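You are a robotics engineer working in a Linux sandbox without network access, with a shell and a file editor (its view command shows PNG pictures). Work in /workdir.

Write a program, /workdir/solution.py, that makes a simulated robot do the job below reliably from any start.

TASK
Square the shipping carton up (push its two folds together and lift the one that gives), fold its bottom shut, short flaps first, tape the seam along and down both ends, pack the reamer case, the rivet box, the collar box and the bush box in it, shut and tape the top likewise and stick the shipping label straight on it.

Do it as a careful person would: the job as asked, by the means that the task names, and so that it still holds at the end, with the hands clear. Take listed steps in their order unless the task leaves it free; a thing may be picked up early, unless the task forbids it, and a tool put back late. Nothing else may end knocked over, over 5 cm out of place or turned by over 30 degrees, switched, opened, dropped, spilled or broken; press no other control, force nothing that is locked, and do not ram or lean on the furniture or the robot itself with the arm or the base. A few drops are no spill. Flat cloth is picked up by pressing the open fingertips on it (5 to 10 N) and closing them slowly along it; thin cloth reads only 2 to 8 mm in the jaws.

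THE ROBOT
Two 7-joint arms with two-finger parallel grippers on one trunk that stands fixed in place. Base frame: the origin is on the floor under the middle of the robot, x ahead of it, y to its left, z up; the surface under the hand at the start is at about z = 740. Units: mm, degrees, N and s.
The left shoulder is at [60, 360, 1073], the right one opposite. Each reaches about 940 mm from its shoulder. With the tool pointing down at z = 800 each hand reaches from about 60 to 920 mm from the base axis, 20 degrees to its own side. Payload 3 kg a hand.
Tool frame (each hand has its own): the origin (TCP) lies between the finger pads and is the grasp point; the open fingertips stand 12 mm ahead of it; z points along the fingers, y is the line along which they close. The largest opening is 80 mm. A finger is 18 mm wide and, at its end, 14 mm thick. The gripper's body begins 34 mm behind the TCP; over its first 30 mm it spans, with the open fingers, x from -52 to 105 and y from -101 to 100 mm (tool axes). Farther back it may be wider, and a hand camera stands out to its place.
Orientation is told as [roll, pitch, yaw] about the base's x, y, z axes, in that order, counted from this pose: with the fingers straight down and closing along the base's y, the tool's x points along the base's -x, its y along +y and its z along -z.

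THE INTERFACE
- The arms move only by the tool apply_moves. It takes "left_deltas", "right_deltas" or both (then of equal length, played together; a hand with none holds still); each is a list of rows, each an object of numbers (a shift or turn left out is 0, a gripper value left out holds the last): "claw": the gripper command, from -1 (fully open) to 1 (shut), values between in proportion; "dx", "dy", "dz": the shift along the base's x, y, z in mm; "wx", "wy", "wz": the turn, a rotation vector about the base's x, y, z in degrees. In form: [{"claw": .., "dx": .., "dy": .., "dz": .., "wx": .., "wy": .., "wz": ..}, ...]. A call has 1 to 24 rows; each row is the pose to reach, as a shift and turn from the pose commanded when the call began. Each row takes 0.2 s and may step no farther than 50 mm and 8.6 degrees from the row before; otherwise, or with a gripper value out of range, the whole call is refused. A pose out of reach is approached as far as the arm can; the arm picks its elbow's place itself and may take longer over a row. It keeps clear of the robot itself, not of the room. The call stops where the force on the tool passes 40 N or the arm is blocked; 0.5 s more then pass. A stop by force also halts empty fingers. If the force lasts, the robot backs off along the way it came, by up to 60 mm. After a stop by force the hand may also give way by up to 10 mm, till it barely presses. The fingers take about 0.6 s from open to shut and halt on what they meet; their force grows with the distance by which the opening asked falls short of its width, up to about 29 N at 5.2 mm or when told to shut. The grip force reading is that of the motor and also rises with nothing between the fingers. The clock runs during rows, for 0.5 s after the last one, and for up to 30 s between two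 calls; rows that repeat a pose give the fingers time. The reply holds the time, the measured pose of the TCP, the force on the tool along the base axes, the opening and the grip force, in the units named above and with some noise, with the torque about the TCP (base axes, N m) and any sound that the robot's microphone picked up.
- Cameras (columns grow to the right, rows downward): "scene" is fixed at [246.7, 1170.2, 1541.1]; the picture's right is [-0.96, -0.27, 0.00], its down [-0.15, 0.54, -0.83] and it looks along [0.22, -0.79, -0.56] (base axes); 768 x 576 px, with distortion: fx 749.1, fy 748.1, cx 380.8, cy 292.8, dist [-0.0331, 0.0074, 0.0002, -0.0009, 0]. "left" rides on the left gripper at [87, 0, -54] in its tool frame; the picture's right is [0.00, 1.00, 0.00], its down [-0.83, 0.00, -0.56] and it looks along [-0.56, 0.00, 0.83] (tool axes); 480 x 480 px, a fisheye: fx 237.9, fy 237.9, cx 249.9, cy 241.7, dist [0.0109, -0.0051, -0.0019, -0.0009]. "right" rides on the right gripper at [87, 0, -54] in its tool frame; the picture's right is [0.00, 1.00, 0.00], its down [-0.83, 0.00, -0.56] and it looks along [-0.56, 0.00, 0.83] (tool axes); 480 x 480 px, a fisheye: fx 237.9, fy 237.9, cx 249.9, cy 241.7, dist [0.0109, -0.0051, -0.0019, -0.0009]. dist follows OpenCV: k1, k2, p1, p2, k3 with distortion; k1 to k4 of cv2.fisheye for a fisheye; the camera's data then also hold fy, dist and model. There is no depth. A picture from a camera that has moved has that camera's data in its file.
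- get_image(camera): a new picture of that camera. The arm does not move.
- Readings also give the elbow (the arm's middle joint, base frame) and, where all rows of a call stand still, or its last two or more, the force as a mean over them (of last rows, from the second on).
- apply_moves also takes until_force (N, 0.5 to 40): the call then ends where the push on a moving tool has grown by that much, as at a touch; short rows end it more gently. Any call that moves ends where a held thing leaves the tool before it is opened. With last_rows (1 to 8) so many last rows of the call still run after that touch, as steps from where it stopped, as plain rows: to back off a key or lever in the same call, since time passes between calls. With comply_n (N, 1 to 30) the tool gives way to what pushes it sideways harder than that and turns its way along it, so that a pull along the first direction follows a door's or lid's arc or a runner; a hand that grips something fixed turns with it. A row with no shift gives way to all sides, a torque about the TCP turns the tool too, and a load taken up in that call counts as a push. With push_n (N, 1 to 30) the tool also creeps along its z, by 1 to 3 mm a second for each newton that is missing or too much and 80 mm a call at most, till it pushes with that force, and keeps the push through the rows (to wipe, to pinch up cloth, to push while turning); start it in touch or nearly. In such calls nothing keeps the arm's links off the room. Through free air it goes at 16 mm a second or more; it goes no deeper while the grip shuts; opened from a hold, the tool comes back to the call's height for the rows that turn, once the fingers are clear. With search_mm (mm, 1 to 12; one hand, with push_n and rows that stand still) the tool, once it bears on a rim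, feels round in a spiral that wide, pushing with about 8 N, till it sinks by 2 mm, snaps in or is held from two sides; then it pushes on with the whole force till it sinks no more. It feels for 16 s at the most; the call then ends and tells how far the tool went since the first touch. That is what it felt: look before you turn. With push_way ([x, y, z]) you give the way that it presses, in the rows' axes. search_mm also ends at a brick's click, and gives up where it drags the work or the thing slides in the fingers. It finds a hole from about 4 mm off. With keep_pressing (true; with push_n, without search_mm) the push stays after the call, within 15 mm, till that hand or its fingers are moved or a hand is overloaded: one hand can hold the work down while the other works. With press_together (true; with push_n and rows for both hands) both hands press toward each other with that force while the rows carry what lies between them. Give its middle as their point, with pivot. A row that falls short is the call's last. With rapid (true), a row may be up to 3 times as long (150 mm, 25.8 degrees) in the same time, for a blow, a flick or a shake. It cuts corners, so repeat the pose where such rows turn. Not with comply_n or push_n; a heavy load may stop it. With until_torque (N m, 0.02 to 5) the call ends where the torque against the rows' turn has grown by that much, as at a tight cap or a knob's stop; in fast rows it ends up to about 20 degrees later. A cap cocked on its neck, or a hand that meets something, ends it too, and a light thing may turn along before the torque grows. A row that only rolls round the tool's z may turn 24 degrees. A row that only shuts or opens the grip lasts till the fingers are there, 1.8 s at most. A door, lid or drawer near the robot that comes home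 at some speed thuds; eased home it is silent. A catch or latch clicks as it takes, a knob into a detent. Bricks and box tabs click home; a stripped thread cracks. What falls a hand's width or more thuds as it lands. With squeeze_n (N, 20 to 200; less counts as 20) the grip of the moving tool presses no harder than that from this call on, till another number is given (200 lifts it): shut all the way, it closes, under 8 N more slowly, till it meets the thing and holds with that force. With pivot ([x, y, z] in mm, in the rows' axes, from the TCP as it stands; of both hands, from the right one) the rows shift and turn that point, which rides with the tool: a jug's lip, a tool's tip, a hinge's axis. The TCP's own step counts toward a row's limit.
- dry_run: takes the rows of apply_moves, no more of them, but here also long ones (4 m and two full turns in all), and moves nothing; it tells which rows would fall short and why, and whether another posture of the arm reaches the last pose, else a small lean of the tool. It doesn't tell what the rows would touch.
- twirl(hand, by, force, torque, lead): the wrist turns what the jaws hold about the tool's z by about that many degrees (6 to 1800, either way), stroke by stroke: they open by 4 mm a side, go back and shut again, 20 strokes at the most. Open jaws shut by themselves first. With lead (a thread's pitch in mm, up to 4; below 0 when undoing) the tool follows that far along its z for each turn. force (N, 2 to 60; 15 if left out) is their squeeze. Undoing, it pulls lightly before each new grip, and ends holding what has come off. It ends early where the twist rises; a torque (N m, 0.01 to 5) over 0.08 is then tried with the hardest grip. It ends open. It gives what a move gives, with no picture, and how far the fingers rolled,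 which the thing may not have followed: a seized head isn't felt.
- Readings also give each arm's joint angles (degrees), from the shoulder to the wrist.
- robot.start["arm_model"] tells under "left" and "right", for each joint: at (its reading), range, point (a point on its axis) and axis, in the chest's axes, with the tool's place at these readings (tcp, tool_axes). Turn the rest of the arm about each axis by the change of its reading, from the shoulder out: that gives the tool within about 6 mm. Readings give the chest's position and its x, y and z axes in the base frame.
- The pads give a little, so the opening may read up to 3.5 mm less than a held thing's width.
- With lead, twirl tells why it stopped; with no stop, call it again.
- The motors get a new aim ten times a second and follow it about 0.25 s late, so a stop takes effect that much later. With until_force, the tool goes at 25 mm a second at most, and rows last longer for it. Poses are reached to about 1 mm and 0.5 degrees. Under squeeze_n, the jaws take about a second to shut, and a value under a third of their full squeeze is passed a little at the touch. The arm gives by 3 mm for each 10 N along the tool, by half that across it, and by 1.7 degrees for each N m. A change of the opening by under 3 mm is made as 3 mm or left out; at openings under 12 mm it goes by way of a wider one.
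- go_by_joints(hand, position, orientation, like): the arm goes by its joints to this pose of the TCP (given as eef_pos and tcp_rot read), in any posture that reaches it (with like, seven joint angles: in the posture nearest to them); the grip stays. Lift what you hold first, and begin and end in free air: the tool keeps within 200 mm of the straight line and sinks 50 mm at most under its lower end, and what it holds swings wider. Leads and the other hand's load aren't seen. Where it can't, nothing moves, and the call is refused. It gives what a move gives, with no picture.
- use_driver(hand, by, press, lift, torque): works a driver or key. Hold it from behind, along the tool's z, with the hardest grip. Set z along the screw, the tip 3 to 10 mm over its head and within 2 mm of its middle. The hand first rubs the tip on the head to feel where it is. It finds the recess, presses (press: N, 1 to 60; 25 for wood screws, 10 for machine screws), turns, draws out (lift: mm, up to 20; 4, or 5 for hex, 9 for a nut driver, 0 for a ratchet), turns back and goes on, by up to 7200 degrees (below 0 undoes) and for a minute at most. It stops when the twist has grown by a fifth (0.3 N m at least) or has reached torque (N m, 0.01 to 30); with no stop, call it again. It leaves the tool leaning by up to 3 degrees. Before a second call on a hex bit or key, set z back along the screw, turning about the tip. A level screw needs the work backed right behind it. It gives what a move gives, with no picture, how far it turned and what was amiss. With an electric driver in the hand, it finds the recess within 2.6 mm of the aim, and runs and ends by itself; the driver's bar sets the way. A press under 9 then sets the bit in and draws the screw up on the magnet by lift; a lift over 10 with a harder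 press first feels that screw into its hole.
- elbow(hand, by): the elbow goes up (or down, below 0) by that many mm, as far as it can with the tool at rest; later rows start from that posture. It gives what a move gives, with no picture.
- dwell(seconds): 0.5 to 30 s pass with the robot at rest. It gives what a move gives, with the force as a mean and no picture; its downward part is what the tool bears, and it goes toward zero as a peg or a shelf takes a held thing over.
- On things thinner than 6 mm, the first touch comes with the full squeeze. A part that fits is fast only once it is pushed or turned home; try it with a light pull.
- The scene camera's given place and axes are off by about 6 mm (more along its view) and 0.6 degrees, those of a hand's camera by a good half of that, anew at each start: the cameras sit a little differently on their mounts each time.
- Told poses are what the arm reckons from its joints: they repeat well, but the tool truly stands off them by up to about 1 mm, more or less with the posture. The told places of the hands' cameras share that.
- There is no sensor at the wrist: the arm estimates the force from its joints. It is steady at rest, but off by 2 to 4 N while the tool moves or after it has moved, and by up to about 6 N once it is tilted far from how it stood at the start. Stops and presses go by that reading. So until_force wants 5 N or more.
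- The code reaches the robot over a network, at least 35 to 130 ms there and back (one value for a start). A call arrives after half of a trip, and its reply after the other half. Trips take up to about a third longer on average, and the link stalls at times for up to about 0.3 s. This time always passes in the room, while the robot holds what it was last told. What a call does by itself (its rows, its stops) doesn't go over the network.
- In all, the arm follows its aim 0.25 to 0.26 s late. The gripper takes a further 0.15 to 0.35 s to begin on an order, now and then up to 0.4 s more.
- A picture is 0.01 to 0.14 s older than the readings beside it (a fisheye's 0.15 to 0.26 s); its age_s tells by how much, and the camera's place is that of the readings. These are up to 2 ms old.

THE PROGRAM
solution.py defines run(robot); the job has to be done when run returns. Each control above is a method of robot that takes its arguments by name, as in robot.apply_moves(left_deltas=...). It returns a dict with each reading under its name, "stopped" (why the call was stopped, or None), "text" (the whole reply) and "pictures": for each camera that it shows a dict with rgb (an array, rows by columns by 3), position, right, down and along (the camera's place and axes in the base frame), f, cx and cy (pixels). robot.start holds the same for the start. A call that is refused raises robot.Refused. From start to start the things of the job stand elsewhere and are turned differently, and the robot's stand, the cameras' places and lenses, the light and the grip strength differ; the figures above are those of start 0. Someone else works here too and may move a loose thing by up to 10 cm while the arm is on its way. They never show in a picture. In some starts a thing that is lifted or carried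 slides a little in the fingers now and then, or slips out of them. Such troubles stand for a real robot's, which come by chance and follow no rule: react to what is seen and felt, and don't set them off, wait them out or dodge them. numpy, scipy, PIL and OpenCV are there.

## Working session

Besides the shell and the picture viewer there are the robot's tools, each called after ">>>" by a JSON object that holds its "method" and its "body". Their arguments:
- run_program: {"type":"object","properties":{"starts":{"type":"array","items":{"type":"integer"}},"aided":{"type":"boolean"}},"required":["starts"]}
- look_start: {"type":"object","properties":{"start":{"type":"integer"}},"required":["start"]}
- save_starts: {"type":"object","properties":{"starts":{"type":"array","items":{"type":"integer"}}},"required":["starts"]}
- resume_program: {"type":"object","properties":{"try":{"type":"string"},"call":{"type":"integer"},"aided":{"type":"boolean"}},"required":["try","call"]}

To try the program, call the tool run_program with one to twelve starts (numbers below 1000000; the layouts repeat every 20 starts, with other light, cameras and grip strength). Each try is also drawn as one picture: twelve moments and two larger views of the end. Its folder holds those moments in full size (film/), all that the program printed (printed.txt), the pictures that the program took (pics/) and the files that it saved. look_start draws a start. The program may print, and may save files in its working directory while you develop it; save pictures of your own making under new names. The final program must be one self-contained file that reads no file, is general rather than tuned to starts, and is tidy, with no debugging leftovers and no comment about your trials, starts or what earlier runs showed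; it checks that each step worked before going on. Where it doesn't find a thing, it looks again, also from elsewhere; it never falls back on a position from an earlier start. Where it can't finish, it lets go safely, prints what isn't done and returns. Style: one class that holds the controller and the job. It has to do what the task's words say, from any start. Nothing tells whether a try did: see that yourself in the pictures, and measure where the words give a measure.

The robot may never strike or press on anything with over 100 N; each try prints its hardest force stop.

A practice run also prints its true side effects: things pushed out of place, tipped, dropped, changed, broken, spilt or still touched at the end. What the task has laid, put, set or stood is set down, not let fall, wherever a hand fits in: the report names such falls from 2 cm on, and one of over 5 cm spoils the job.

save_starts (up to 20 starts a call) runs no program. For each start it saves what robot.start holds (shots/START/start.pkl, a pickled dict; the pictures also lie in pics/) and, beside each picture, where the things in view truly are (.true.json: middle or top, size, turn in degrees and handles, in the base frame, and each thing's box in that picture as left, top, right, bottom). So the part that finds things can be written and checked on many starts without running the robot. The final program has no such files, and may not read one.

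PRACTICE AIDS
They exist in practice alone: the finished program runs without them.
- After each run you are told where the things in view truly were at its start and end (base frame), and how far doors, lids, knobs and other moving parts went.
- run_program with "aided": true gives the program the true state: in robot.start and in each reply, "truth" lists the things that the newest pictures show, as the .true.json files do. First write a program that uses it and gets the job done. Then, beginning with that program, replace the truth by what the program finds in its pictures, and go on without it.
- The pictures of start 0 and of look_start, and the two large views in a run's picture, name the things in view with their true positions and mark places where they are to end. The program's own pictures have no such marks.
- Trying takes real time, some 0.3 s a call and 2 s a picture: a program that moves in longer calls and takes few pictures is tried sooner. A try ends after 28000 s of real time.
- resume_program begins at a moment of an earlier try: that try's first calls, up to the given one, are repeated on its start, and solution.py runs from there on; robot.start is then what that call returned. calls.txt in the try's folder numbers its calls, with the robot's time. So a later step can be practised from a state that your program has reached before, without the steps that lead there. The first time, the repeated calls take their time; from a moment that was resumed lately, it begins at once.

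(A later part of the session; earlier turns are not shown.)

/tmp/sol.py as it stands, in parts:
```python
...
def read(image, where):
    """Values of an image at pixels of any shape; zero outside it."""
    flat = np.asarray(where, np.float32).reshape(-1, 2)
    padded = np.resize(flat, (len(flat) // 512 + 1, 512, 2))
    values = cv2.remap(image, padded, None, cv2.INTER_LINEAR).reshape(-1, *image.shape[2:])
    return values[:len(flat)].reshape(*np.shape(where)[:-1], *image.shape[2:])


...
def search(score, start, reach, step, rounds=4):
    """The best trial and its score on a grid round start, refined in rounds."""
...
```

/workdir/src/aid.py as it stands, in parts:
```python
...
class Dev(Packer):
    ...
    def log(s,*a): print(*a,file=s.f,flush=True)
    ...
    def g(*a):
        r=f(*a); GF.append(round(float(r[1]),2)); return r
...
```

View /tmp/a.png

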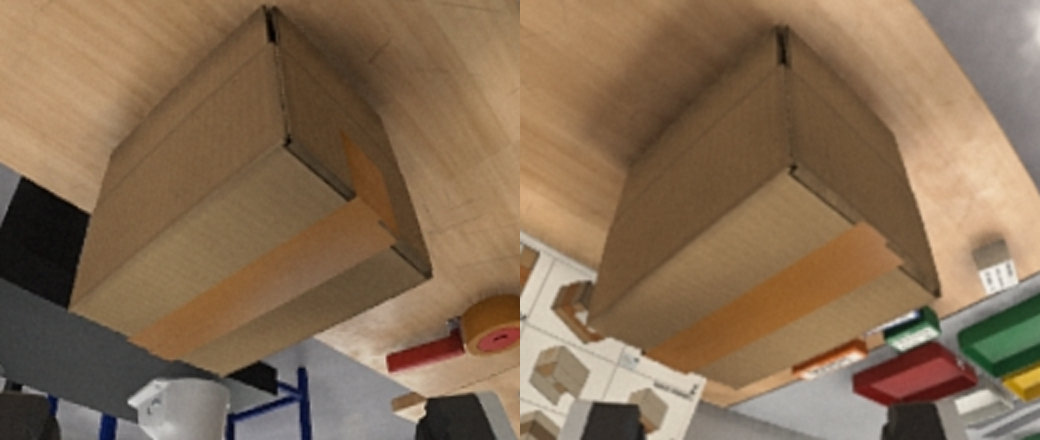

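```bash
cd /workdir/dev; cat > h6.py <<'EOF'
import glob,re,sys
F=lambda l:int(re.findall(r'F\[([^\]]*)\]',l)[-1].split()[0])
for d in sorted(glob.glob('/workdir/runs/0[5-9]*')):
    if d[-11:]<sys.argv[1]: continue
    try: L=[l for l in open(d+'/log.txt').read().split('\n') if 'run_tape R' in l or 'run_tape L' in l or 'TAPE' in l]
    except: continue
    out=[]
    for i,l in enumerate(L[:-7]):
        if 'run_tape L' in L[i-1] and 'run_tape L' in L[i-2] and 'run_tape R' in l and 'run_tape R' in L[i-3]:
            s=L[i:i+5]; 
            if len(s)==5 and all('run_tape R' in x for x in s):
                k=[j for j in range(i,min(len(L),i+9)) if re.search(r'R \[[^\]]*\] \[ *-?\d+ +(-?\d|1[0-5]) +-?\d+\]',L[j])][:4]
                if len(k)<3: continue
                t=next((x for x in L[i:] if 'TAPE' in x),'TAPE ?').split()[1][:3]
                out.append(f"[g{re.search(r'g([0-9]+)',L[k[0]][30:]).group(1)} F{[F(L[j])-F(L[k[0]]) for j in k[1:]]} rip{''.join(str(L[j].count('rip')) for j in k)} T{t}]".replace(', ',','))
    if out: print(d[-11:],*out[:3])
EOF
python3 h6.py 058
```

```text
058_start40 [g34 F[-8,-9] rip011 T1.0] [g35 F[-10,-10] rip012 T1.0]
058_start41 [g25 F[-8,-5] rip011 T1.0] [g25 F[-8,-7] rip012 T1.0]
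072_start42 [g42 F[-3,-1] rip000 T0.0] [g42 F[-9,-7] rip011 T0.0] [g42 F[-9,-9] rip011 T0.5]
072_start45 [g20 F[-6,-4] rip012 T0.0] [g20 F[-6,-4] rip011 T0.0] [g20 F[-7,-7] rip011 T0.0]
072_start46 [g22 F[-6,-5] rip011 T1.0] [g22 F[-7,-6] rip013 T1.0]
072_start47 [g31 F[-5,-4] rip000 T0.0] [g31 F[-9,-4] rip000 T0.0] [g31 F[-11,-9] rip000 T0.0]
072_start50 [g37 F[-6,-7] rip011 T1.0] [g37 F[-11,-9] rip013 T1.0]
072_start68 [g37 F[-9,-7] rip012 T1.0] [g38 F[-11,-10] rip013 T1.0]
075_start45 [g20 F[-1,0] rip010 T0.0] [g20 F[0,0] rip010 T0.0] [g20 F[-1,-1] rip010 T0.0]
075_start47 [g31 F[-9,-5] rip011 T1.0] [g31 F[-6,-7] rip012 T1.0]
075_start49 [g27 F[-7,-3] rip102 T1.0] [g27 F[-6,-5] rip112 T1.0]
075_start51 [g34 F[-9,-6] rip011 T1.0] [g35 F[-9,-9] rip013 T1.0]
075_start52 [g22 F[1,-2] rip010 T0.0] [g22 F[1,0] rip001 T0.0] [g22 F[0,1] rip001 T0.0]
075_start56 [g31 F[-9,-6] rip011 T1.0] [g31 F[-10,-7] rip012 T1.0]
075_start59 [g43 F[-9,-8] rip012 T1.0] [g43 F[-9,-10] rip012 T1.0]
076_start45 [g20 F[-3,1] rip000 T0.0] [g20 F[-4,-2] rip010 T0.5]
```

```bash
cd /workdir/src; ls -la; wc -l p*.py; cat p1_head.py
```

```text
total 156
drwxr-xr-x  2 agent agent  4096 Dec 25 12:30 .
drwxr-xr-x 13 agent agent  4096 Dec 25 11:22 ..
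-rw-r--r--  1 agent agent  9030 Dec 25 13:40 aid.py
-rw-r--r--  1 agent agent    43 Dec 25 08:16 final.py
-rw-r--r--  1 agent agent 18113 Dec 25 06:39 lay.py
-rwxr-xr-x  1 agent agent   117 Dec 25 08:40 mk
-rw-r--r--  1 agent agent  5602 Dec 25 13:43 p1_head.py
-rw-r--r--  1 agent agent 24102 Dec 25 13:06 p1_see.py
-rw-r--r--  1 agent agent  7246 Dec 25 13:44 p2_motion.py
-rw-r--r--  1 agent agent  5585 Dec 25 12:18 p3_vision.py
-rw-r--r--  1 agent agent 49389 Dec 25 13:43 p4_job.py
-rw-r--r--  1 agent agent  3079 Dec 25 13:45 r.py
-rw-r--r--  1 agent agent    46 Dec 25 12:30 t.py
  153 p1_head.py
  448 p1_see.py
  153 p2_motion.py
  100 p3_vision.py
  914 p4_job.py
 1768 total
"""Make up a shipping carton, pack four boxes in it, tape it shut and label it.

Poses are 4 x 4 matrices in the base frame (mm, degrees). The frame of the standing carton
lies in the middle of its walls, with x along the seam, away from the robot, and z up.
"""
import contextlib
import functools
import itertools
import math
from types import SimpleNamespace

import cv2
import numpy as np
from scipy.optimize import least_squares
from scipy.spatial.transform import Rotation

X, Y, Z = np.eye(3)
TABLE = 740.0
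DOWN = np.diag([-1.0, 1.0, -1.0])
HANDS = ("left", "right")
SIDE = {"left": 1, "right": -1}


def sin(degrees):
    return math.sin(math.radians(degrees))


def cos(degrees):
    return math.cos(math.radians(degrees))


def wrap(angle, period=360.0, middle=0.0):
    return (angle - middle + period / 2) % period - period / 2 + middle


def rot(axis, degrees):
    return Rotation.from_rotvec(np.asarray(axis, float) * degrees, degrees=True).as_matrix()


def frame(origin=(0, 0, 0), axes=np.eye(3)):
    pose = np.eye(4)
    pose[:3, :3], pose[:3, 3] = axes, origin
    return pose


def level(x, y, z, yaw=0.0):
    return frame((x, y, z), rot(Z, yaw))


def shift(x, y, z):
    return frame((x, y, z))


def turn(axis, degrees):
    return frame(axes=rot(axis, degrees))


def place(pose, points):
    return np.asarray(points, float) @ pose[:3, :3].T + pose[:3, 3]


def yaw_of(pose):
    return math.degrees(math.atan2(pose[1, 0], pose[0, 0]))


def tool(point, along, x):
    """Tool pose with the TCP at point, the fingers along a direction and the camera toward x."""
    z, x = np.asarray(along, float), np.asarray(x, float)
    return frame(point, np.stack([x, np.cross(z, x), z], 1))


def leaning(outward, lean, tip):
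    """Tool that leans outward, camera on that side, with its fingertips' inner edge at tip."""
    outward = np.asarray(outward, float)
    x, z = outward * cos(lean) - Z * sin(lean), -outward * sin(lean) - Z * cos(lean)
    return tool(np.asarray(tip, float) - 12 * z - 9 * x, z, x)


def gap(start, end):
    """Shift and rotation vector from one pose to another."""
    turning = Rotation.from_matrix(end[:3, :3] @ start[:3, :3].T).as_rotvec(degrees=True)
    return end[:3, 3] - start[:3, 3], turning


def apart(start, end):
    return tuple(np.linalg.norm(part) for part in gap(start, end))


def blend(start, end, share):
    step, turning = gap(start, end)
    return frame(start[:3, 3] + share * step, rot(turning, share) @ start[:3, :3])


def raised(poses, height):
    return [shift(0, 0, height) @ pose for pose in poses]


def descent(pose):
    return [shift(0, 0, height) @ pose for height in range(0, 101, 20)]


def rim(outline, count=6):
    """Points spread along the edges of an outline."""
    edges = np.roll(outline, -1, 0) - outline
    return np.concatenate([outline + edges * k / count for k in range(count)])


def clearance(points, outlines):
    """Least distance of points from convex outlines, seen from above; below zero inside one."""
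    least = np.inf
    for outline in outlines:
        corners = outline[:, :2]
        edges = np.roll(corners, -1, 0) - corners
        offsets = points[:, None, :2] - corners
        along = np.clip((offsets * edges).sum(2) / ((edges ** 2).sum(1) + 1e-9), 0, 1)
        distance = np.linalg.norm(offsets - along[..., None] * edges, axis=2).min(1)
        inside = np.ptp(1 * (edges[:, 0] * offsets[..., 1] > edges[:, 1] * offsets[..., 0]), axis=1) == 0
        least = np.where(inside, -distance, distance).min(initial=least)
    return least


def rectangle(pose, x0, x1, y0, y1):
    return place(pose, [(x0, y0, 0), (x1, y0, 0), (x1, y1, 0), (x0, y1, 0)])


BOXES = {
    "rivet box": (85, 55, 36),
    "collar box": (70, 50, 36),
    "bush box": (60, 45, 34),
    "reamer case": (125, 40, 24),
}
COLOURS = {"rivet box": "blue", "collar box": "green", "bush box": "pale", "reamer case": "orange"}
PACKED = {  # grip on the box; place of the TCP, side of the camera and pitch in the carton's frame
    "bush box": ((0, 17), (0, 14, 1), -Y, 6),
    "collar box": ((0, 17), (0, -14, 1), Y, 6),
    "reamer case": ((1, 0), (8, -27, 31), -X, 0),
    "rivet box": ((1, -6), (8, 27, 36), -X, 0),
}
WALLS = ((Y, 78, 108, 52), (-Y, 78, 108, 52), (X, 108, 78, 47), (-X, 108, 78, 47))  # side, distance, half width, top
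OPEN, SPREAD, FOLDED, CLOSED = (0, 0, 0, 0), (-49, -49, 0, 0), (48, 48, 85, 85), (90, 90, 90, 90)  # flap angles
OUTLOOKS = ((560, 330, 1150, 25, -100), (470, 230, 1200, 15, 0), (400, 380, 1130, 15, -40), (620, 190, 1150, 20, 40))
GUN_OUTLOOKS = ((650, 230, 1180, 15, -90), (380, 230, 1180, 15, -40), (470, 230, 1200, 15, 0))
HAND_BODY = [(105, 15, -48), (20, 101, -34), (-20, 101, -34), (-52, 15, -46),
             (-52, -15, -46), (-20, -101, -34), (20, -101, -34), (105, -15, -48)]
LEFT_HAND_SWEEP = [(-103, 0, 0), (-103, 180, 0), (-18, 272, 0), (18, 272, 0), (118, 205, 0), (118, 0, 0)]
ELBOW_UP, ELBOW_OUT = [0, -20, 0, 140, 0, 60, -50], [-45, 40, 60, 125, -90, 35, -20]  # joint angles
GUN_GRIP = 58  # in the gun's frame, which lies mid-handle with x toward the roll
GUN_ROLL = (131, 25, 0)
GUN_OUTLINE = np.array([(-60, 0, 0), (77, -30, 0), (248, -46, 0), (248, 30, 0), (187, 80, 0), (77, 80, 0)])
PLATE = np.array([(49, 15), (49, -37), (153, -37), (235, 37)])  # the gun's side plate, seen from outside
PLATE_EDGE = np.array([(4, -4), (4, 4), (-2, 4), (-16, -6)])  # steps inward from its corners
GUN_HOLD = tool((GUN_GRIP - 236, 34, 0), -Z, -X)  # the tool, seen from the roller
CAMERA = tool((87, 0, -54), (-sin(34), 0, cos(34)), Y)  # in the frame of its tool
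```

```bash
cd /workdir/src; cat p2_motion.py
```

```text
class Trouble(Exception):
    """A step did not work."""


def require(condition, complaint):
    if not condition:
        raise Trouble(complaint)


class Packer:
    def __init__(self, robot):
        self.robot = robot
        self.now = robot.start
        self.aim = {hand: self.pose(hand) for hand in HANDS}
        self.sounds = ""
        self.mount = {hand: np.eye(4) for hand in HANDS}
        self.wood, self.boxes, self.sizes = {}, {}, dict(BOXES)
        self.gun = self.gun_home = self.label = self.carton = self.flaps = self.spot = self.slant = None
        self.near_edge = self.left_edge = self.leaflet = self.flat = None
        self.tumbled = set()
        self.foot = None  # how far the squared carton reaches below its middle
        self.load = {}  # what a hand holds, as the way to put it down

    # ---------------------------------------------------------------- moving

    def call(self, name, **arguments):
        reply = getattr(self.robot, name)(**arguments)
        if "left_eef_pos" in reply:
            self.now = reply
        self.sounds += f" {reply.get('heard') or ''}"
        return reply

    def pose(self, hand):
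        turned = Rotation.from_euler("xyz", self.now[hand + "_tcp_rot"], degrees=True)
        return frame(self.now[hand + "_eef_pos"], turned.as_matrix() @ DOWN)

    def force(self, hand):
        return np.array(self.now[hand + "_ft_force"])

    def opening(self, hand):
        return self.now[hand + "_opening"]

    def move(self, left=None, right=None, opening=None, mm=40, deg=8, hold=0, **options):
        """Lead the hands through poses, in step. True if an until_force touch ended the move."""
        paths = {hand: [path] if isinstance(path, np.ndarray) else list(path)
                 for hand, path in zip(HANDS, (left, right)) if path is not None}
        rows, last = [], {hand: self.aim[hand] for hand in paths}
        for index in range(max(map(len, paths.values()))):
            goal = {hand: path[min(index, len(path) - 1)] for hand, path in paths.items()}
            sizes = [apart(last[hand], goal[hand]) for hand in paths]
            count = max(1, math.ceil(max(max(far / mm, angle / deg) for far, angle in sizes) - 1e-6))
            rows += [{hand: blend(last[hand], goal[hand], (k + 1) / count) for hand in paths}
                     for k in range(count)]
            last = goal
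        rows += [last] * hold
        for first in range(0, len(rows), 24):
            if self.play(rows[first:first + 24], opening, options):
                return True
        return False

    def play(self, rows, opening, options):
        deltas = {}
        for hand in rows[0]:
            claw = {} if opening is None else {"claw": 1 - opening / 40}
            steps = [np.concatenate(gap(self.aim[hand], row[hand])).tolist() for row in rows]
            deltas[hand + "_deltas"] = [dict(zip(("dx", "dy", "dz", "wx", "wy", "wz"), step), **claw)
                                        for step in steps]
        reply = self.call("apply_moves", **deltas, **options)
        short = False
        for hand, goal in rows[-1].items():
            far, angle = apart(goal, self.pose(hand))
            give = 6 + 0.6 * np.linalg.norm(self.force(hand))
            short |= "out of reach" in reply["text"] and (far > give or angle > give)
        for hand, goal in rows[-1].items():
            self.aim[hand] = self.pose(hand) if short or reply["stopped"] else goal
        stop = (reply["stopped"] or "").split(";")[0]
        touched = "as much as was asked" in stop
        require(touched or not stop, stop)
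        require(touched or not short, "a pose is out of reach")
        return touched

    def both(self, pairs, **options):
        left, right = zip(*pairs)
        return self.move(left, right, **options)

    def one(self, hand, path, **options):
        return self.move(**{hand: path}, **options)

    def grip(self, hand, opening, hold=2):
        self.one(hand, self.aim[hand], opening=opening, hold=hold)
        return self.opening(hand)

    @staticmethod
    def heading(hand, pose):
        """Yaw of a tool, counted within the travel of that hand's last joint."""
        camera = pose[:2, 0] - pose[:2, 2] * pose[2, 0] / min(pose[2, 2], -0.3)
        return wrap(math.degrees(math.atan2(-camera[1], -camera[0])), 360, -55 * SIDE[hand])

    @staticmethod
    def stretch(hand, pose):
        """Distance from the shoulder to the wrist for a tool pose."""
        return np.linalg.norm(place(pose, (0, 0, -207)) - (60, 360 * SIDE[hand], 1073))

    def route(self, hand, goal, height):
        """Up to a height, across to above the goal, turning the way that the wrist can, and down."""
        start = self.aim[hand]
        above = [shift(0, 0, max(0, height - pose[2, 3])) @ pose for pose in (start, goal)]
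        first, second = self.heading(hand, start), self.heading(hand, goal)
        middle = blend(*above, 0.5)
        if abs(first - second) > 140:
            middle[:3, :3] = rot(Z, (first + second) / 2) @ DOWN
        while self.stretch(hand, middle) < 300:
            middle[0, 3] += 10
        return [above[0], middle, above[1], goal]

    def travel(self, left=None, right=None, height=1010, **options):
        goals = {hand: goal for hand, goal in zip(HANDS, (left, right)) if goal is not None}
        self.move(**{hand: self.route(hand, goal, height) for hand, goal in goals.items()},
                  **{"mm": 48, "deg": 8.4, **options})

    def aside(self, hand, yaw=0):
        """Waiting pose of a hand beside the working spot; yaw counts toward camera outward."""
        middle = 0 if self.spot is None else self.spot[1]
        return frame((480, middle + 340 * SIDE[hand], 1060), rot(Z, -yaw * SIDE[hand]) @ DOWN)

    def stand_by(self, hands=HANDS, yaw=0, **options):
        """Take hands to their waiting poses, with the elbows up."""
        self.travel(**{hand: self.aside(hand, yaw) for hand in hands}, **options)
        for hand in hands:
            joints = self.now[hand + "_joint angles"]
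            if max(abs(joints[2]), abs(joints[4])) > 22:
                with contextlib.suppress(self.robot.Refused):
                    self.go_by_joints(hand, self.aside(hand, yaw), ELBOW_UP[:6] + [-yaw])

    def park(self, hand):
        """Take a hand well out of the other one's way."""
        self.travel(**{hand: frame((420, 540 * SIDE[hand], 1100), DOWN)})

    def raise_elbow(self, hand):
        """Bring an elbow that has swung out and down back up, with the tool at rest."""
        with contextlib.suppress(self.robot.Refused):
            if self.now[hand + "_elbow"][2] < 1360:
                self.call("elbow", hand=hand, by=1400 - self.now[hand + "_elbow"][2])

    def go_by_joints(self, hand, goal, like):
        """Go to a pose through free air, into the posture nearest to the given joint angles."""
        angles = Rotation.from_matrix(goal[:3, :3] @ DOWN).as_euler("xyz", degrees=True)
        reply = self.call("go_by_joints", hand=hand, position=goal[:3, 3].tolist(),
                          orientation=angles.tolist(), like=like)
        self.aim[hand] = self.pose(hand) if reply["stopped"] else goal
        require(not reply["stopped"], reply["stopped"])
```

```bash
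cd /workdir/src; sed -n 1,470p p4_job.py
```

```text
    # ---------------------------------------------------------------- making room

    def footprint(self, name, pose=None):
        length, width, _ = self.sizes[name]
        pose = self.boxes[name] if pose is None else pose
        return rectangle(pose, -length / 2, length / 2, -width / 2, width / 2)

    def fixtures(self):
        """Outlines of what must stay where it is: gun, label feeder, and the leaflet with what it hides."""
        return [rectangle(self.gun, -62, 80, -14, 14), rectangle(self.gun, 77, 187, -30, 80),
                rectangle(self.gun, 187, 248, -46, 30), rectangle(self.label, -35, 86, -61, 61),
                place(self.leaflet, [(0, -215, 0), (300, -400, 0), (300, 400, 0), (0, 215, 0)])]

    def footprints(self, but):
        return [self.footprint(name) for name in self.boxes if name != but]

    def choose_spot(self):
        """Where the carton is worked on: clear of the fixtures, its near end within the gun's reach.

        Where the fixtures push it far to the left it stands at a slant, which spares the right wrist.
        """
        for x in range(560, 400, -5):
            y = least = math.sqrt(248 ** 2 - (x - 365) ** 2) - 153
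            while clearance(rim(rectangle(level(x, y, 0), -135, 135, -300, 110), 12), self.fixtures()[:4]) < 15:
                y += 5
            if clearance(rim(rectangle(level(x, y, 0), -135, 135, -260, 110)), self.fixtures()[4:]) > 25:
                break
        self.spot = np.array([max(x, self.near_edge + 130), y])
        self.slant = 9 * ramp(y - least, 30, 90) * ramp(-x, -550, -520)

    def home(self, height):
        return level(*self.spot, TABLE + height, self.slant)

    def slide_path(self, flat):
        """Poses of the flat carton on its way to the working spot, kept off the fixtures."""
        start, goal = flat @ shift(75, 0, 0), level(*self.spot, TABLE, -90) @ shift(75, 0, 0)

        def path(bulge):
            return [frame(math.sin(math.pi * share) ** 0.5 * bulge) @ blend(start, goal, share)
                    @ shift(-75, 0, 0) for share in np.linspace(0, 1, 13)]

        def merit(bulge):
            rims = [rim(rectangle(pose, -105, 255, -126, 126), 10) for pose in path(bulge)[1:]]
            return min(clearance(np.concatenate(rims), self.fixtures()), 20) - 0.05 * np.abs(bulge).sum()

        return path(max((np.array([x, y, 0]) for x in range(-90, 1, 30) for y in (0, 30, 60)), key=merit))

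    def swept(self):
        """Outlines of where the carton and the hands will be while it is slid, squared, turned and packed."""
        outlines = [outline for pose in (level(*self.spot, TABLE), self.home(0))
                    for outline in (rectangle(pose, -160, 160, -270, 100), place(pose, LEFT_HAND_SWEEP))]
        if self.foot is None:
            outlines += [rectangle(pose, -105, 255, -126, 126) for pose in self.slide_path(self.carton)]
        return outlines

    def reach(self, hand, poses):
        """How far the least convenient of some poses lies within the reach of an arm."""
        return min(min(250 - abs(self.stretch(hand, pose) - 545), 125 - abs(self.heading(hand, pose) + 45 * SIDE[hand]))
                   for pose in poses)

    def room(self, poses, opening, target, carton=None):
        """Least room between a hand in some poses and all things but its target."""
        fingers = rim(rectangle(shift(0, 0, 12), -10, 10, -opening / 2 - 14, opening / 2 + 14), 3)
        body = rim(np.array(HAND_BODY, float), 3)
        points = np.concatenate([place(pose, [*fingers, *body, *(body - 60 * Z)]) for pose in poses])
        solids = [(self.footprint(name), self.sizes[name][2]) for name in self.boxes if name != target]
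        solids += list(zip(self.fixtures(), (45, 58, 58, 76)))[3 * (target == "tape gun"):]
        solids.append((rectangle(self.label, -58, 0, -39, 39), 76))
        rooms = [clearance(points[points[:, 2] < TABLE + height + 4], [outline]) for outline, height in solids]
        x, y, z = place(np.linalg.inv(self.leaflet), points).T
        rooms.append(np.maximum(np.abs(y) - 217, 0.59 * z - 0.81 * x - 4).min())
        if self.foot or carton is not None:
            x, y, z = place(np.linalg.inv(self.carton if self.foot else carton), points).T
            flare = 58 * (self.flaps == SPREAD or not self.foot) * np.interp(z, (48, 95, 115, 125), (0, 1, 1, 0))
            rooms.append(np.max([np.abs(x) - 111, np.abs(y) - 80 - flare, z - 130], 0).min())
        return min(rooms)

    def in_the_way(self, name):
        return clearance(rim(self.footprint(name)), self.swept()) < 8 or self.best_grasp(name, True).room < 4

    def make_room(self):
        """Set the boxes aside that lie in the way or could not be taken for packing."""
        self.stand_by()
        views = self.look(*HANDS)
        for name in self.boxes:
            self.find_box(name, views, good=0.25)
        for _ in range(12):
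            blocking = [name for name in self.boxes if self.in_the_way(name)]
            if not blocking:
                return
            self.set_aside(min(blocking, key=lambda name: self.best_grasp(name, False).cost
                               - 0.2 * self.boxes[name][1, 3]))
        raise Trouble("the boxes could not be moved out of the way")

    def free_place(self, name):
        others, fixtures, swept, options = self.footprints(name), self.fixtures(), self.swept(), []
        for x, y, yaw in itertools.product(np.arange(self.near_edge + 50, 760, 15),
                                           np.arange(self.spot[1] + 130, self.left_edge - 30, 15), (0, 90)):
            pose = level(x, y, TABLE + self.sizes[name][2], yaw)
            edge = rim(self.footprint(name, pose), 4)
            room = min(clearance(edge, others) - 30, clearance(edge, fixtures) - 35,
                       edge[:, 0].min() - self.near_edge - 20, self.left_edge - edge[:, 1].max() - 20)
            if room > -20:
                cramped = max(0, 320 - math.hypot(x - 60, y - 360))
                remote = abs(y - self.left_edge) + abs(x - self.spot[0] - 50) / 4
                options.append((min(room, 8) - 0.3 * cramped - 0.01 * remote, pose))
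        for _, pose in sorted(options, key=lambda option: -option[0]):
            if clearance(rim(self.footprint(name, pose)), swept) > 15 and self.best_grasp(name, True, pose).room > 12:
                return pose
        raise Trouble(f"there is no free place for the {name}")

    # ---------------------------------------------------------------- handling the boxes, with the left hand

    def best_grasp(self, name, packing, box=None):
        """The best grasp on a box: shallow and at its set place for packing, else deep and anywhere.

        A grip names the size that the jaws span and how far toward the camera they take it.
        """
        box, size, depth = self.boxes[name] if box is None else box, self.sizes[name], 9 if packing else 18
        grips = [(1, offset) for offset in (0, -8, 8, -16, 16)] + [(0, 0)] * (size[0] <= 70)
        carton, options = self.home(53) if packing else None, []
        grips, pitches = ([PACKED[name][0]], [0]) if packing else (grips, (0, 18, 35))
        for (across, offset), way, pitch, lean in itertools.product(grips, (-1, 1), pitches, (0, -5, 5, -10, 10)):
            upright = box @ turn(Z, 90 * (1 - across)) @ tool((way * offset, 0, 12 - depth + abs(lean) / 4), -Z, way * X)
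            pose, upright = upright @ turn(X, lean) @ turn(Y, pitch), upright @ turn(Y, pitch)
            opening = min(80, size[across] + 16)
            room = min(self.room(descent(pose), opening, name, carton), self.reach("left", descent(pose)))
            cost = (30 * max(0, 8 - room) + abs(self.heading("left", pose) + 40) / 4
                    + max(0, 320 - self.stretch("left", shift(0, 0, 90) @ pose))
                    + 2 * abs(lean) + pitch + 3 * abs(offset) * (not packing) + 50 * (1 - across))
            options.append(SimpleNamespace(cost=cost, room=room, upright=upright, pose=pose, opening=opening,
                                           span=size[across], depth=depth))
        return min(options, key=lambda option: option.cost)

    def carry(self, goal, **options):
        """Lead the left hand low over the boxes where its way is clear, else above everything."""
        start = self.aim["left"]
        for height in (0, 830, 900, 960, 1040):
            corners = [start] + self.route("left", goal, max(height, goal[2, 3]))
            way = [blend(*pair, share) for pair in zip(corners[1:3], corners[2:4]) for share in np.linspace(0.1, 1, 10)]
            short = np.linalg.norm(goal[:2, 3] - start[:2, 3]) < 20 and apart(start, goal)[1] < 15
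            if short or height and self.room(way + raised(way, -35), 80, self.load.get("left", [""])[0]) > 12:
                break
        self.travel(left=goal, height=max(height, goal[2, 3]), **options)

    def hover(self, name, packing):
        """Follow a box until it is seen where it was expected. Returns the grasp, if there is room for one."""
        self.park("right")
        moved = True
        for _ in range(6):
            before, grasp = self.boxes[name], self.best_grasp(name, packing)
            if grasp.room < 0 or not moved:
                return grasp if grasp.room >= 0 else None
            self.carry(shift(0, 0, 90) @ grasp.pose, opening=grasp.opening, hold=1)
            views = self.look("left")
            self.find_box(name, views)
            self.check_neighbours(name, views)
            moved = apart(before, self.boxes[name])[0] > 15
        raise Trouble(f"the {name} does not stay in one place")

    def pick(self, name, grasp):
        """Grasp a box and lift it. Returns the tool's pose in the frame of the box's top."""
        clear = grasp.depth + 8 + max(0, 36 - self.sizes[name][2])
        self.carry(shift(0, 0, clear) @ grasp.pose, opening=grasp.opening, mm=25)
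        require(not self.move(left=grasp.pose, mm=5, hold=1, until_force=10), f"the fingers missed the {name}")
        require(abs(self.grip("left", 0, 3) - grasp.span) < 5, f"the fingers did not close on the {name}")
        box, held = self.boxes[name], np.linalg.inv(self.boxes[name]) @ grasp.upright
        self.load["left"] = name, lambda: self.set_down(name, held, box)
        self.move(left=shift(0, 0, 45) @ grasp.upright, mm=15)
        require(self.opening("left") > grasp.span - 5, f"the {name} slipped out")
        return held

    def release(self, hand, extra):
        self.grip(hand, min(80, self.opening(hand) + extra))
        del self.load[hand]

    def set_down(self, name, held, box):
        pose = max((box @ turn(Z, half) @ held for half in (0, 180)),
                   key=lambda pose: min(8, self.room(descent(pose), self.opening("left") + 14, name),
                                        self.reach("left", descent(pose)))
                   - abs(self.heading("left", pose) + 40) / 120)
        self.carry(shift(0, 0, 16) @ pose)
        self.move(left=shift(0, 0, -1) @ pose, mm=4, hold=1, until_force=8)
        self.release("left", 14)
        self.move(left=shift(0, 0, 90) @ pose, hold=1)
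        self.boxes[name] = box

    def plan_drag(self, hand, name, top, outline, others, grasp_room):
        """Poses of a hand that draws a thing by its top to where grasp_room, given the shift, is larger."""
        options = []
        for angle, distance in itertools.product(range(0, 360, 20), (50, 90, 130)):
            way = rot(Z, angle) @ X
            poses = [leaning(way, 32, top + (10 + step) * way) for step in np.linspace(0, distance, 5)]
            edge = np.concatenate([rim(outline) + share * distance * way for share in (0.3, 0.65, 1)])
            room = min(10, self.room(poses + raised(poses, 15) + descent(poses[-1]), 20, name),
                       clearance(edge, others), self.reach(hand, poses + descent(poses[-1])),
                       edge[:, 0].min() - self.near_edge, self.left_edge - edge[:, 1].max())
            options.append((room, distance, frame(distance * way), poses))
        room, _, step, poses = max(sorted(options, key=lambda option: -option[0])[:16],
                                   key=lambda option: 3 * option[0] - option[1] / 20 + min(grasp_room(option[2]), 25))
        require(room > -8, f"there is no room to get at the {name}")
        return step, poses

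    def drag(self, hand, name, poses, push):
        self.one(hand, raised([poses[-1], poses[0]], 40), opening=20, mm=25)
        require(self.one(hand, shift(0, 0, -12) @ poses[0], mm=4, until_force=7), f"the fingers missed the {name}")
        self.one(hand, self.aim[hand], hold=3, push_n=push, push_way=[0, 0, -1])
        self.one(hand, frame(gap(poses[0], poses[-1])[0]) @ self.aim[hand], mm=10, push_n=push, push_way=[0, 0, -1])
        self.aim[hand] = self.pose(hand)
        self.one(hand, raised(poses[-1:], 20) + raised(poses[-1:], 150), opening=20, hold=1)

    def set_aside(self, name):
        """Carry a box to a free place or, if there is no room to grasp it, draw it into the open."""
        grasp, box = self.hover(name, False), self.boxes[name]
        if grasp:
            goal = self.free_place(name)
            self.set_down(name, self.pick(name, grasp), goal)
            self.find_box(name, self.look("left"))
            return
        step, poses = self.plan_drag("left", name, box[:3, 3], self.footprint(name), self.footprints(name) + self.fixtures(),
                                     lambda step: self.best_grasp(name, False, step @ box).room)
        self.carry(shift(0, 0, 150) @ poses[-1], opening=80, hold=1)
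        self.find_box(name, self.look("left"), good=0.25)
        if apart(box, self.boxes[name])[0] < 12:
            self.drag("left", name, poses, 9)
            self.boxes[name] = step @ box

    # ---------------------------------------------------------------- squaring and turning

    def slide_flat(self):
        """Press the fingertips of both hands on the flat carton and slide it to the working spot."""
        def hands(pose, height):
            return [pose @ between @ tool(125 * outward + height * Z, -Z, outward) for outward in (-X, X)]

        for _ in range(8):
            before, between = self.carton, shift(75, 0, 0) @ turn(Z, wrap(-90 - yaw_of(self.carton)) / 2)
            self.travel(*hands(before, 160), height=900, opening=60, hold=1)
            self.find_flat(self.look(*HANDS), around(place(before, (75, 0, 0)), 120))
            path = self.slide_path(self.carton)
            far, angle = apart(path[0], path[-1])
            if far < 10 and angle < 3:
                return
            if apart(before, self.carton)[0] > 20:
                if any(self.in_the_way(name) for name in self.boxes):
                    self.make_room()
                continue
            self.both([hands(self.carton, 45)])
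            self.both([hands(self.carton, 24)], mm=5)
            self.both([hands(self.carton, 24)], hold=5, push_n=9)
            self.both([hands(pose, 24) for pose in path], mm=15, deg=5, hold=1, push_n=9)
            self.both([hands(path[-1], 80)], hold=1)
            self.aim = {hand: self.pose(hand) for hand in HANDS}
            self.carton = path[-1]
        raise Trouble("the flat carton could not be slid to the working spot")

    @staticmethod
    def on_folds(flat, angle, lift, pinch, lean_left=0.0, lean_right=0.0):
        """Both hands on the folds of a carton opened by angle, its front wall lifted by lift."""
        corner = np.array([105, 0, 3 * max(cos(lift), cos(angle - lift))])
        first = corner + 210 * np.array([-cos(lift), 0, sin(lift)])
        second = corner + 150 * np.array([cos(angle - lift), 0, sin(angle - lift)])
        inward = pinch * (second - first) / np.linalg.norm(second - first)
        card_left = 3 * max(sin(lift + lean_left), sin(angle - lift - lean_left))
        card_right = 3 * max(sin(angle - lift + lean_right), sin(lift - lean_right))
        left = frame(first + inward, rot(Y, -lean_left)) @ tool((-9 - card_left, 0, 11), -Z, -X)
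        right = frame(second - inward, rot(Y, lean_right)) @ tool(
            (9 + card_right, 0, 11 - 5 * min(1, angle / 30) * (angle > lift)), -Z, X)
        left[2, 3] = max(left[2, 3], 1.5 + 12 * cos(lean_left) + 9 * sin(lean_left))
        return flat @ left, flat @ right

    def square(self, overbend=134):
        """Push the folds together, lift the one that gives, and bend past square so that it stays."""
        if self.flat is not None and self.is_square():
            return
        self.make_room()
        self.slide_flat()
        flat = self.flat = self.carton

        def beside(off, height):
            return (flat @ tool((-105 - off, 0, height), -Z, -X), flat @ tool((255 + off, 0, height), -Z, X))

        def opened(angle, lift=None):
            if lift is None:
                lift = np.interp(angle, (22, 40, 60, 90, 110, 130, 150), (22, 28, 30, 39, 48, 62, 74))
            return self.on_folds(flat, angle, lift, 1.5, min(42, max(0, angle - lift - 47)), max(0, lift - 47))

        self.stand_by(yaw=90, opening=60)
        self.both([beside(22, 150), beside(22, 30)])
        self.both([beside(22, 14)], mm=8)
        self.both([beside(9, 14)], mm=4)
        self.both([self.on_folds(flat, 0, 0, 11)], mm=2, hold=2)
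        self.both([self.on_folds(flat, a, a, pinch) for a, pinch in ((3, 11), (7, 11), (14, 6), (22, 3))], mm=3)
        self.both([self.on_folds(flat, a, lift, 3) for a, lift in ((30, 26), (40, 28), (50, 29))], mm=8)
        self.both([opened(angle) for angle in np.linspace(60, overbend, 10)], mm=12, hold=1)
        self.call("dwell", seconds=20)
        self.both([opened(angle) for angle in np.linspace(overbend, 104, 6)]
                  + [opened(*pair) for pair in np.linspace((104, 45), (88, 4), 5)], mm=15, hold=1)
        outward = flat[:3, 0]
        self.move(right=frame(55 * outward - 5 * Z) @ self.aim["right"], mm=8)
        self.move(left=frame(-25 * outward) @ self.aim["left"], mm=6, hold=1)
        require(self.is_square(), "the carton did not stay square")

    def is_square(self):
        """Whether the carton stands squared where it lay flat."""
        self.carton, self.foot = self.flat @ shift(12, 0, 78) @ turn(X, 90), 126
        with contextlib.suppress(Trouble):
            if abs(self.find_carton(OPEN).shear) < 11:
                return True
        self.carton, self.foot, self.flaps = self.flat, None, None
        return False

    def tip_over(self, start, half_width, across, grasp, goal, turning=90):
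        """Pinch two walls, turn the carton about the line between the hands and set it down at goal.

        start has x from the left hand to the right one and z up; its -y side comes up.
        across holds the carton's reach from that line toward +y and toward -z.
        """
        up = rot(X, 0.39 * turning or -30 * (start[0, 3] < 450)) @ Z

        def hands(pose, off):
            pair = []
            for outward in (-X, X):
                z, x = -(outward + up) * sin(45), (outward - up) * sin(45)
                pair.append(pose @ tool(outward * (half_width + off) + (0, *grasp) - 12 * z + 9 * x, z, x))
            return pair

        path = []
        for share in np.linspace(0, 1, 16):
            angle = share * turning
            height = TABLE + across[0] * sin(angle) + across[1] * cos(angle) + 10
            where = start[:2, 3] + (goal - start[:2, 3]) * share
            yaw = self.slant - 90 + wrap(yaw_of(start) + 90 - self.slant) * (1 - share)
            path.append(level(*where, height, yaw) @ turn(X, -angle))
        self.stand_by(yaw=90, opening=52)
        self.both([raised(hands(start, 45), 60), hands(start, 30)])
        self.both([hands(start, 10)], mm=10, hold=2)
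        free = self.force("right") - self.force("left")
        for off in (-4, -6, -8):
            self.both([hands(start, off)], mm=2.5, hold=2)
            pinch = (self.force("right") - self.force("left") - free) @ start[:3, 0] / 2
            if pinch > 7:
                break
        require(pinch > 4, "the hands found no hold on the carton")
        self.both([hands(pose, off) for pose in path], mm=15, hold=1)
        landed = shift(0, 0, -9.5) @ path[-1]
        self.both([hands(landed, off)], mm=4, hold=1)
        self.both([hands(landed, 30)], mm=8)
        self.both([raised(hands(landed, 60), 50)])

    def put_right(self):
        """Lift the standing carton back to the working spot if it has come off it."""
        home = self.home(self.foot)
        far, angle = apart(self.carton, home)
        if far > 25 or angle > 8:
            self.tip_over(self.carton @ turn(Z, -90), 78, (108, self.foot), (0, 18), self.spot, 0)
            self.carton = home
            self.find_carton(self.flaps)

    def stand_up(self):
        """Stand the tube on its top flaps."""
        self.tip_over(self.carton @ turn(X, -90), 108, (126, 78), (0, 25), self.spot)
        self.carton = self.home(self.foot) @ turn(Z, -90)
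        self.find_carton(OPEN)

    def swing_round(self):
        """Turn the carton by a flap until its seam will point at the robot."""
        grasp, goal = tool((0, 76.5, 113), -Z, X), self.home(self.foot) @ turn(Z, 180)
        self.stand_by(yaw=90, opening=40)
        self.move(right=[self.carton @ shift(0, 0, 60) @ grasp, self.carton @ grasp])
        require(self.grip("right", 0, 4) < 6, "the fingers missed the flap")
        self.move(right=[blend(self.carton, goal, share) @ shift(0, 0, 1) @ grasp
                         for share in np.linspace(0, 1, 13)], mm=20, hold=1)
        self.grip("right", 30)
        self.move(right=goal @ shift(0, 0, 60) @ grasp)
        self.carton = goal @ turn(Z, 180)
        self.find_carton(OPEN)

    def lay_down(self):
        """First quarter turn, about the long walls' middles: the taped end goes toward the leaflet."""
        self.put_right()
        self.tip_over(self.carton @ turn(Z, -90), 78, (108, 126), (0, 15), self.spot + (20, 0))
        self.carton = shift(20, 0, 0) @ self.home(108) @ turn(Y, 90)
        self.find_carton(CLOSED)

    def set_upright(self):
        """Second quarter turn: the taped end goes down."""
        self.tip_over(self.carton @ turn(Y, -90) @ turn(Z, -90), 78, (54, 108), (-25, 0), self.spot)
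        self.carton, self.foot = self.home(53), 53
        self.find_carton(OPEN)

    # ---------------------------------------------------------------- folding

    def on_long_flap(self, outward, angle, reach, lean, off=0.0, inside=False):
        """Fingers on a long flap that is folded in by angle, reach from its hinge, off short of it."""
        hinge = 75 * outward + 51 * Z
        along, face = Z * cos(angle) - outward * sin(angle), outward * cos(angle) + Z * sin(angle)
        x, z = outward * cos(lean) - Z * sin(lean), -outward * sin(lean) - Z * cos(lean)
        if inside and angle + lean > 0:
            tip = hinge + 75 * along - off * x + (75 - reach) * z
        elif inside:
            tip = hinge + reach * along - off * face
        elif angle + lean < 90:
            tip = hinge + reach * along + (3 + off) * face + 18 * x
        else:
            tip = hinge + (reach - 18) * along + (3 + off) * face
        return self.carton @ leaning(outward, lean, tip)

    def spread(self):
        """Bend both long flaps out, which makes room for the hands."""
        def hands(angle, off=0.0):
            return [self.on_long_flap(outward, angle, 55, 35, off, True) for outward in (Y, -Y)]

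        self.put_right()
        self.stand_by(yaw=90, opening=60)
        self.both([raised(hands(0, -60), 70), raised(hands(0, 8), 35), hands(0, 8)])
        self.both([hands(angle) for angle in np.linspace(0, -90, 10)], hold=14)
        self.both([hands(angle) for angle in (-70, -50, -30)]
                  + [raised(hands(-30, -20), 50), raised(hands(-30, -80), 80)])
        require(self.find_carton(SPREAD).long_flaps.max() < -25, "the long flaps did not stay bent out")

    def fold_short_flaps(self):
        """Each hand takes one flap, so that their pushes cancel."""
        def hands(angle, off=0.0, height=0.0):
            reach = np.interp(angle, (0, 30, 55, 80), (60, 56, 40, 33))
            pair = []
            for end, outward in ((-X, Y), (X, -Y)):
                along, face = Z * cos(angle) - end * sin(angle), end * cos(angle) + Z * sin(angle)
                tip = (159 if angle <= 90 else 145) * end + (47 + height) * Z + reach * along + (3 + off) * face
                pair.append(self.carton @ leaning(outward, 30, tip))
            return pair

        self.both([hands(0, 20, 75), hands(0, 12)], opening=80)
        self.both([hands(angle) for angle in (0, 8, 16, 24, 32, 42, 52, 62, 72, 81, 90, 100, 110)], mm=8, hold=10)
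        self.both([hands(90), hands(70), hands(50), hands(50, 0, 70)])

    def fold_long_flaps(self):
        """The right hand keeps the short flaps down until the left long flap covers them."""
        def holder(height, y=-40):
            return self.carton @ leaning(-Y, 10, (0, y, height))

        def on(outward, angle, off=0.0):
            return self.on_long_flap(outward, angle, 62, 55, off)

        def approach(outward):
            return [shift(0, 0, 50) @ on(outward, -55, 45), on(outward, -55, 45), on(outward, -55, 8)]

        self.move(left=[shift(0, 130, 0) @ self.aim["left"], approach(Y)[0]])
        self.move(left=approach(Y)[1:], right=[holder(150), holder(105)])
        self.move(right=holder(42), mm=10, hold=1)
        self.move(left=[on(Y, angle) for angle in np.linspace(-50, 70, 13)], hold=1)
        self.move(right=[holder(95), holder(130, -130)] + approach(-Y))
        self.move(left=[on(Y, angle) for angle in (78, 86, 95)], hold=1)
        self.move(right=[on(-Y, angle) for angle in np.linspace(-50, 95, 15)], hold=1)
        self.call("dwell", seconds=4)
        self.both([(on(Y, angle), on(-Y, angle)) for angle in (80, 65, 50, 35)] + [(on(Y, 35, 60), on(-Y, 35, 60))])

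    def fold(self):
        self.stand_by(yaw=90)
        self.fold_short_flaps()
        self.fold_long_flaps()
        seen = self.find_carton(FOLDED)
        require(seen.long_flaps.min() > 25 and seen.short_flaps.min() > 50, "the flaps did not stay folded")

    # ---------------------------------------------------------------- taping

    def gun_pose(self, hold, x, y, z, lean):
        """Tool pose that puts the roller at x, y, z of the carton, the handle leaning toward the robot."""
        along = np.array([sin(lean), 0, -cos(lean)])
        return self.carton @ frame((x, y, z), np.stack([along, np.cross(-Y, along), -Y], 1)) @ hold
```

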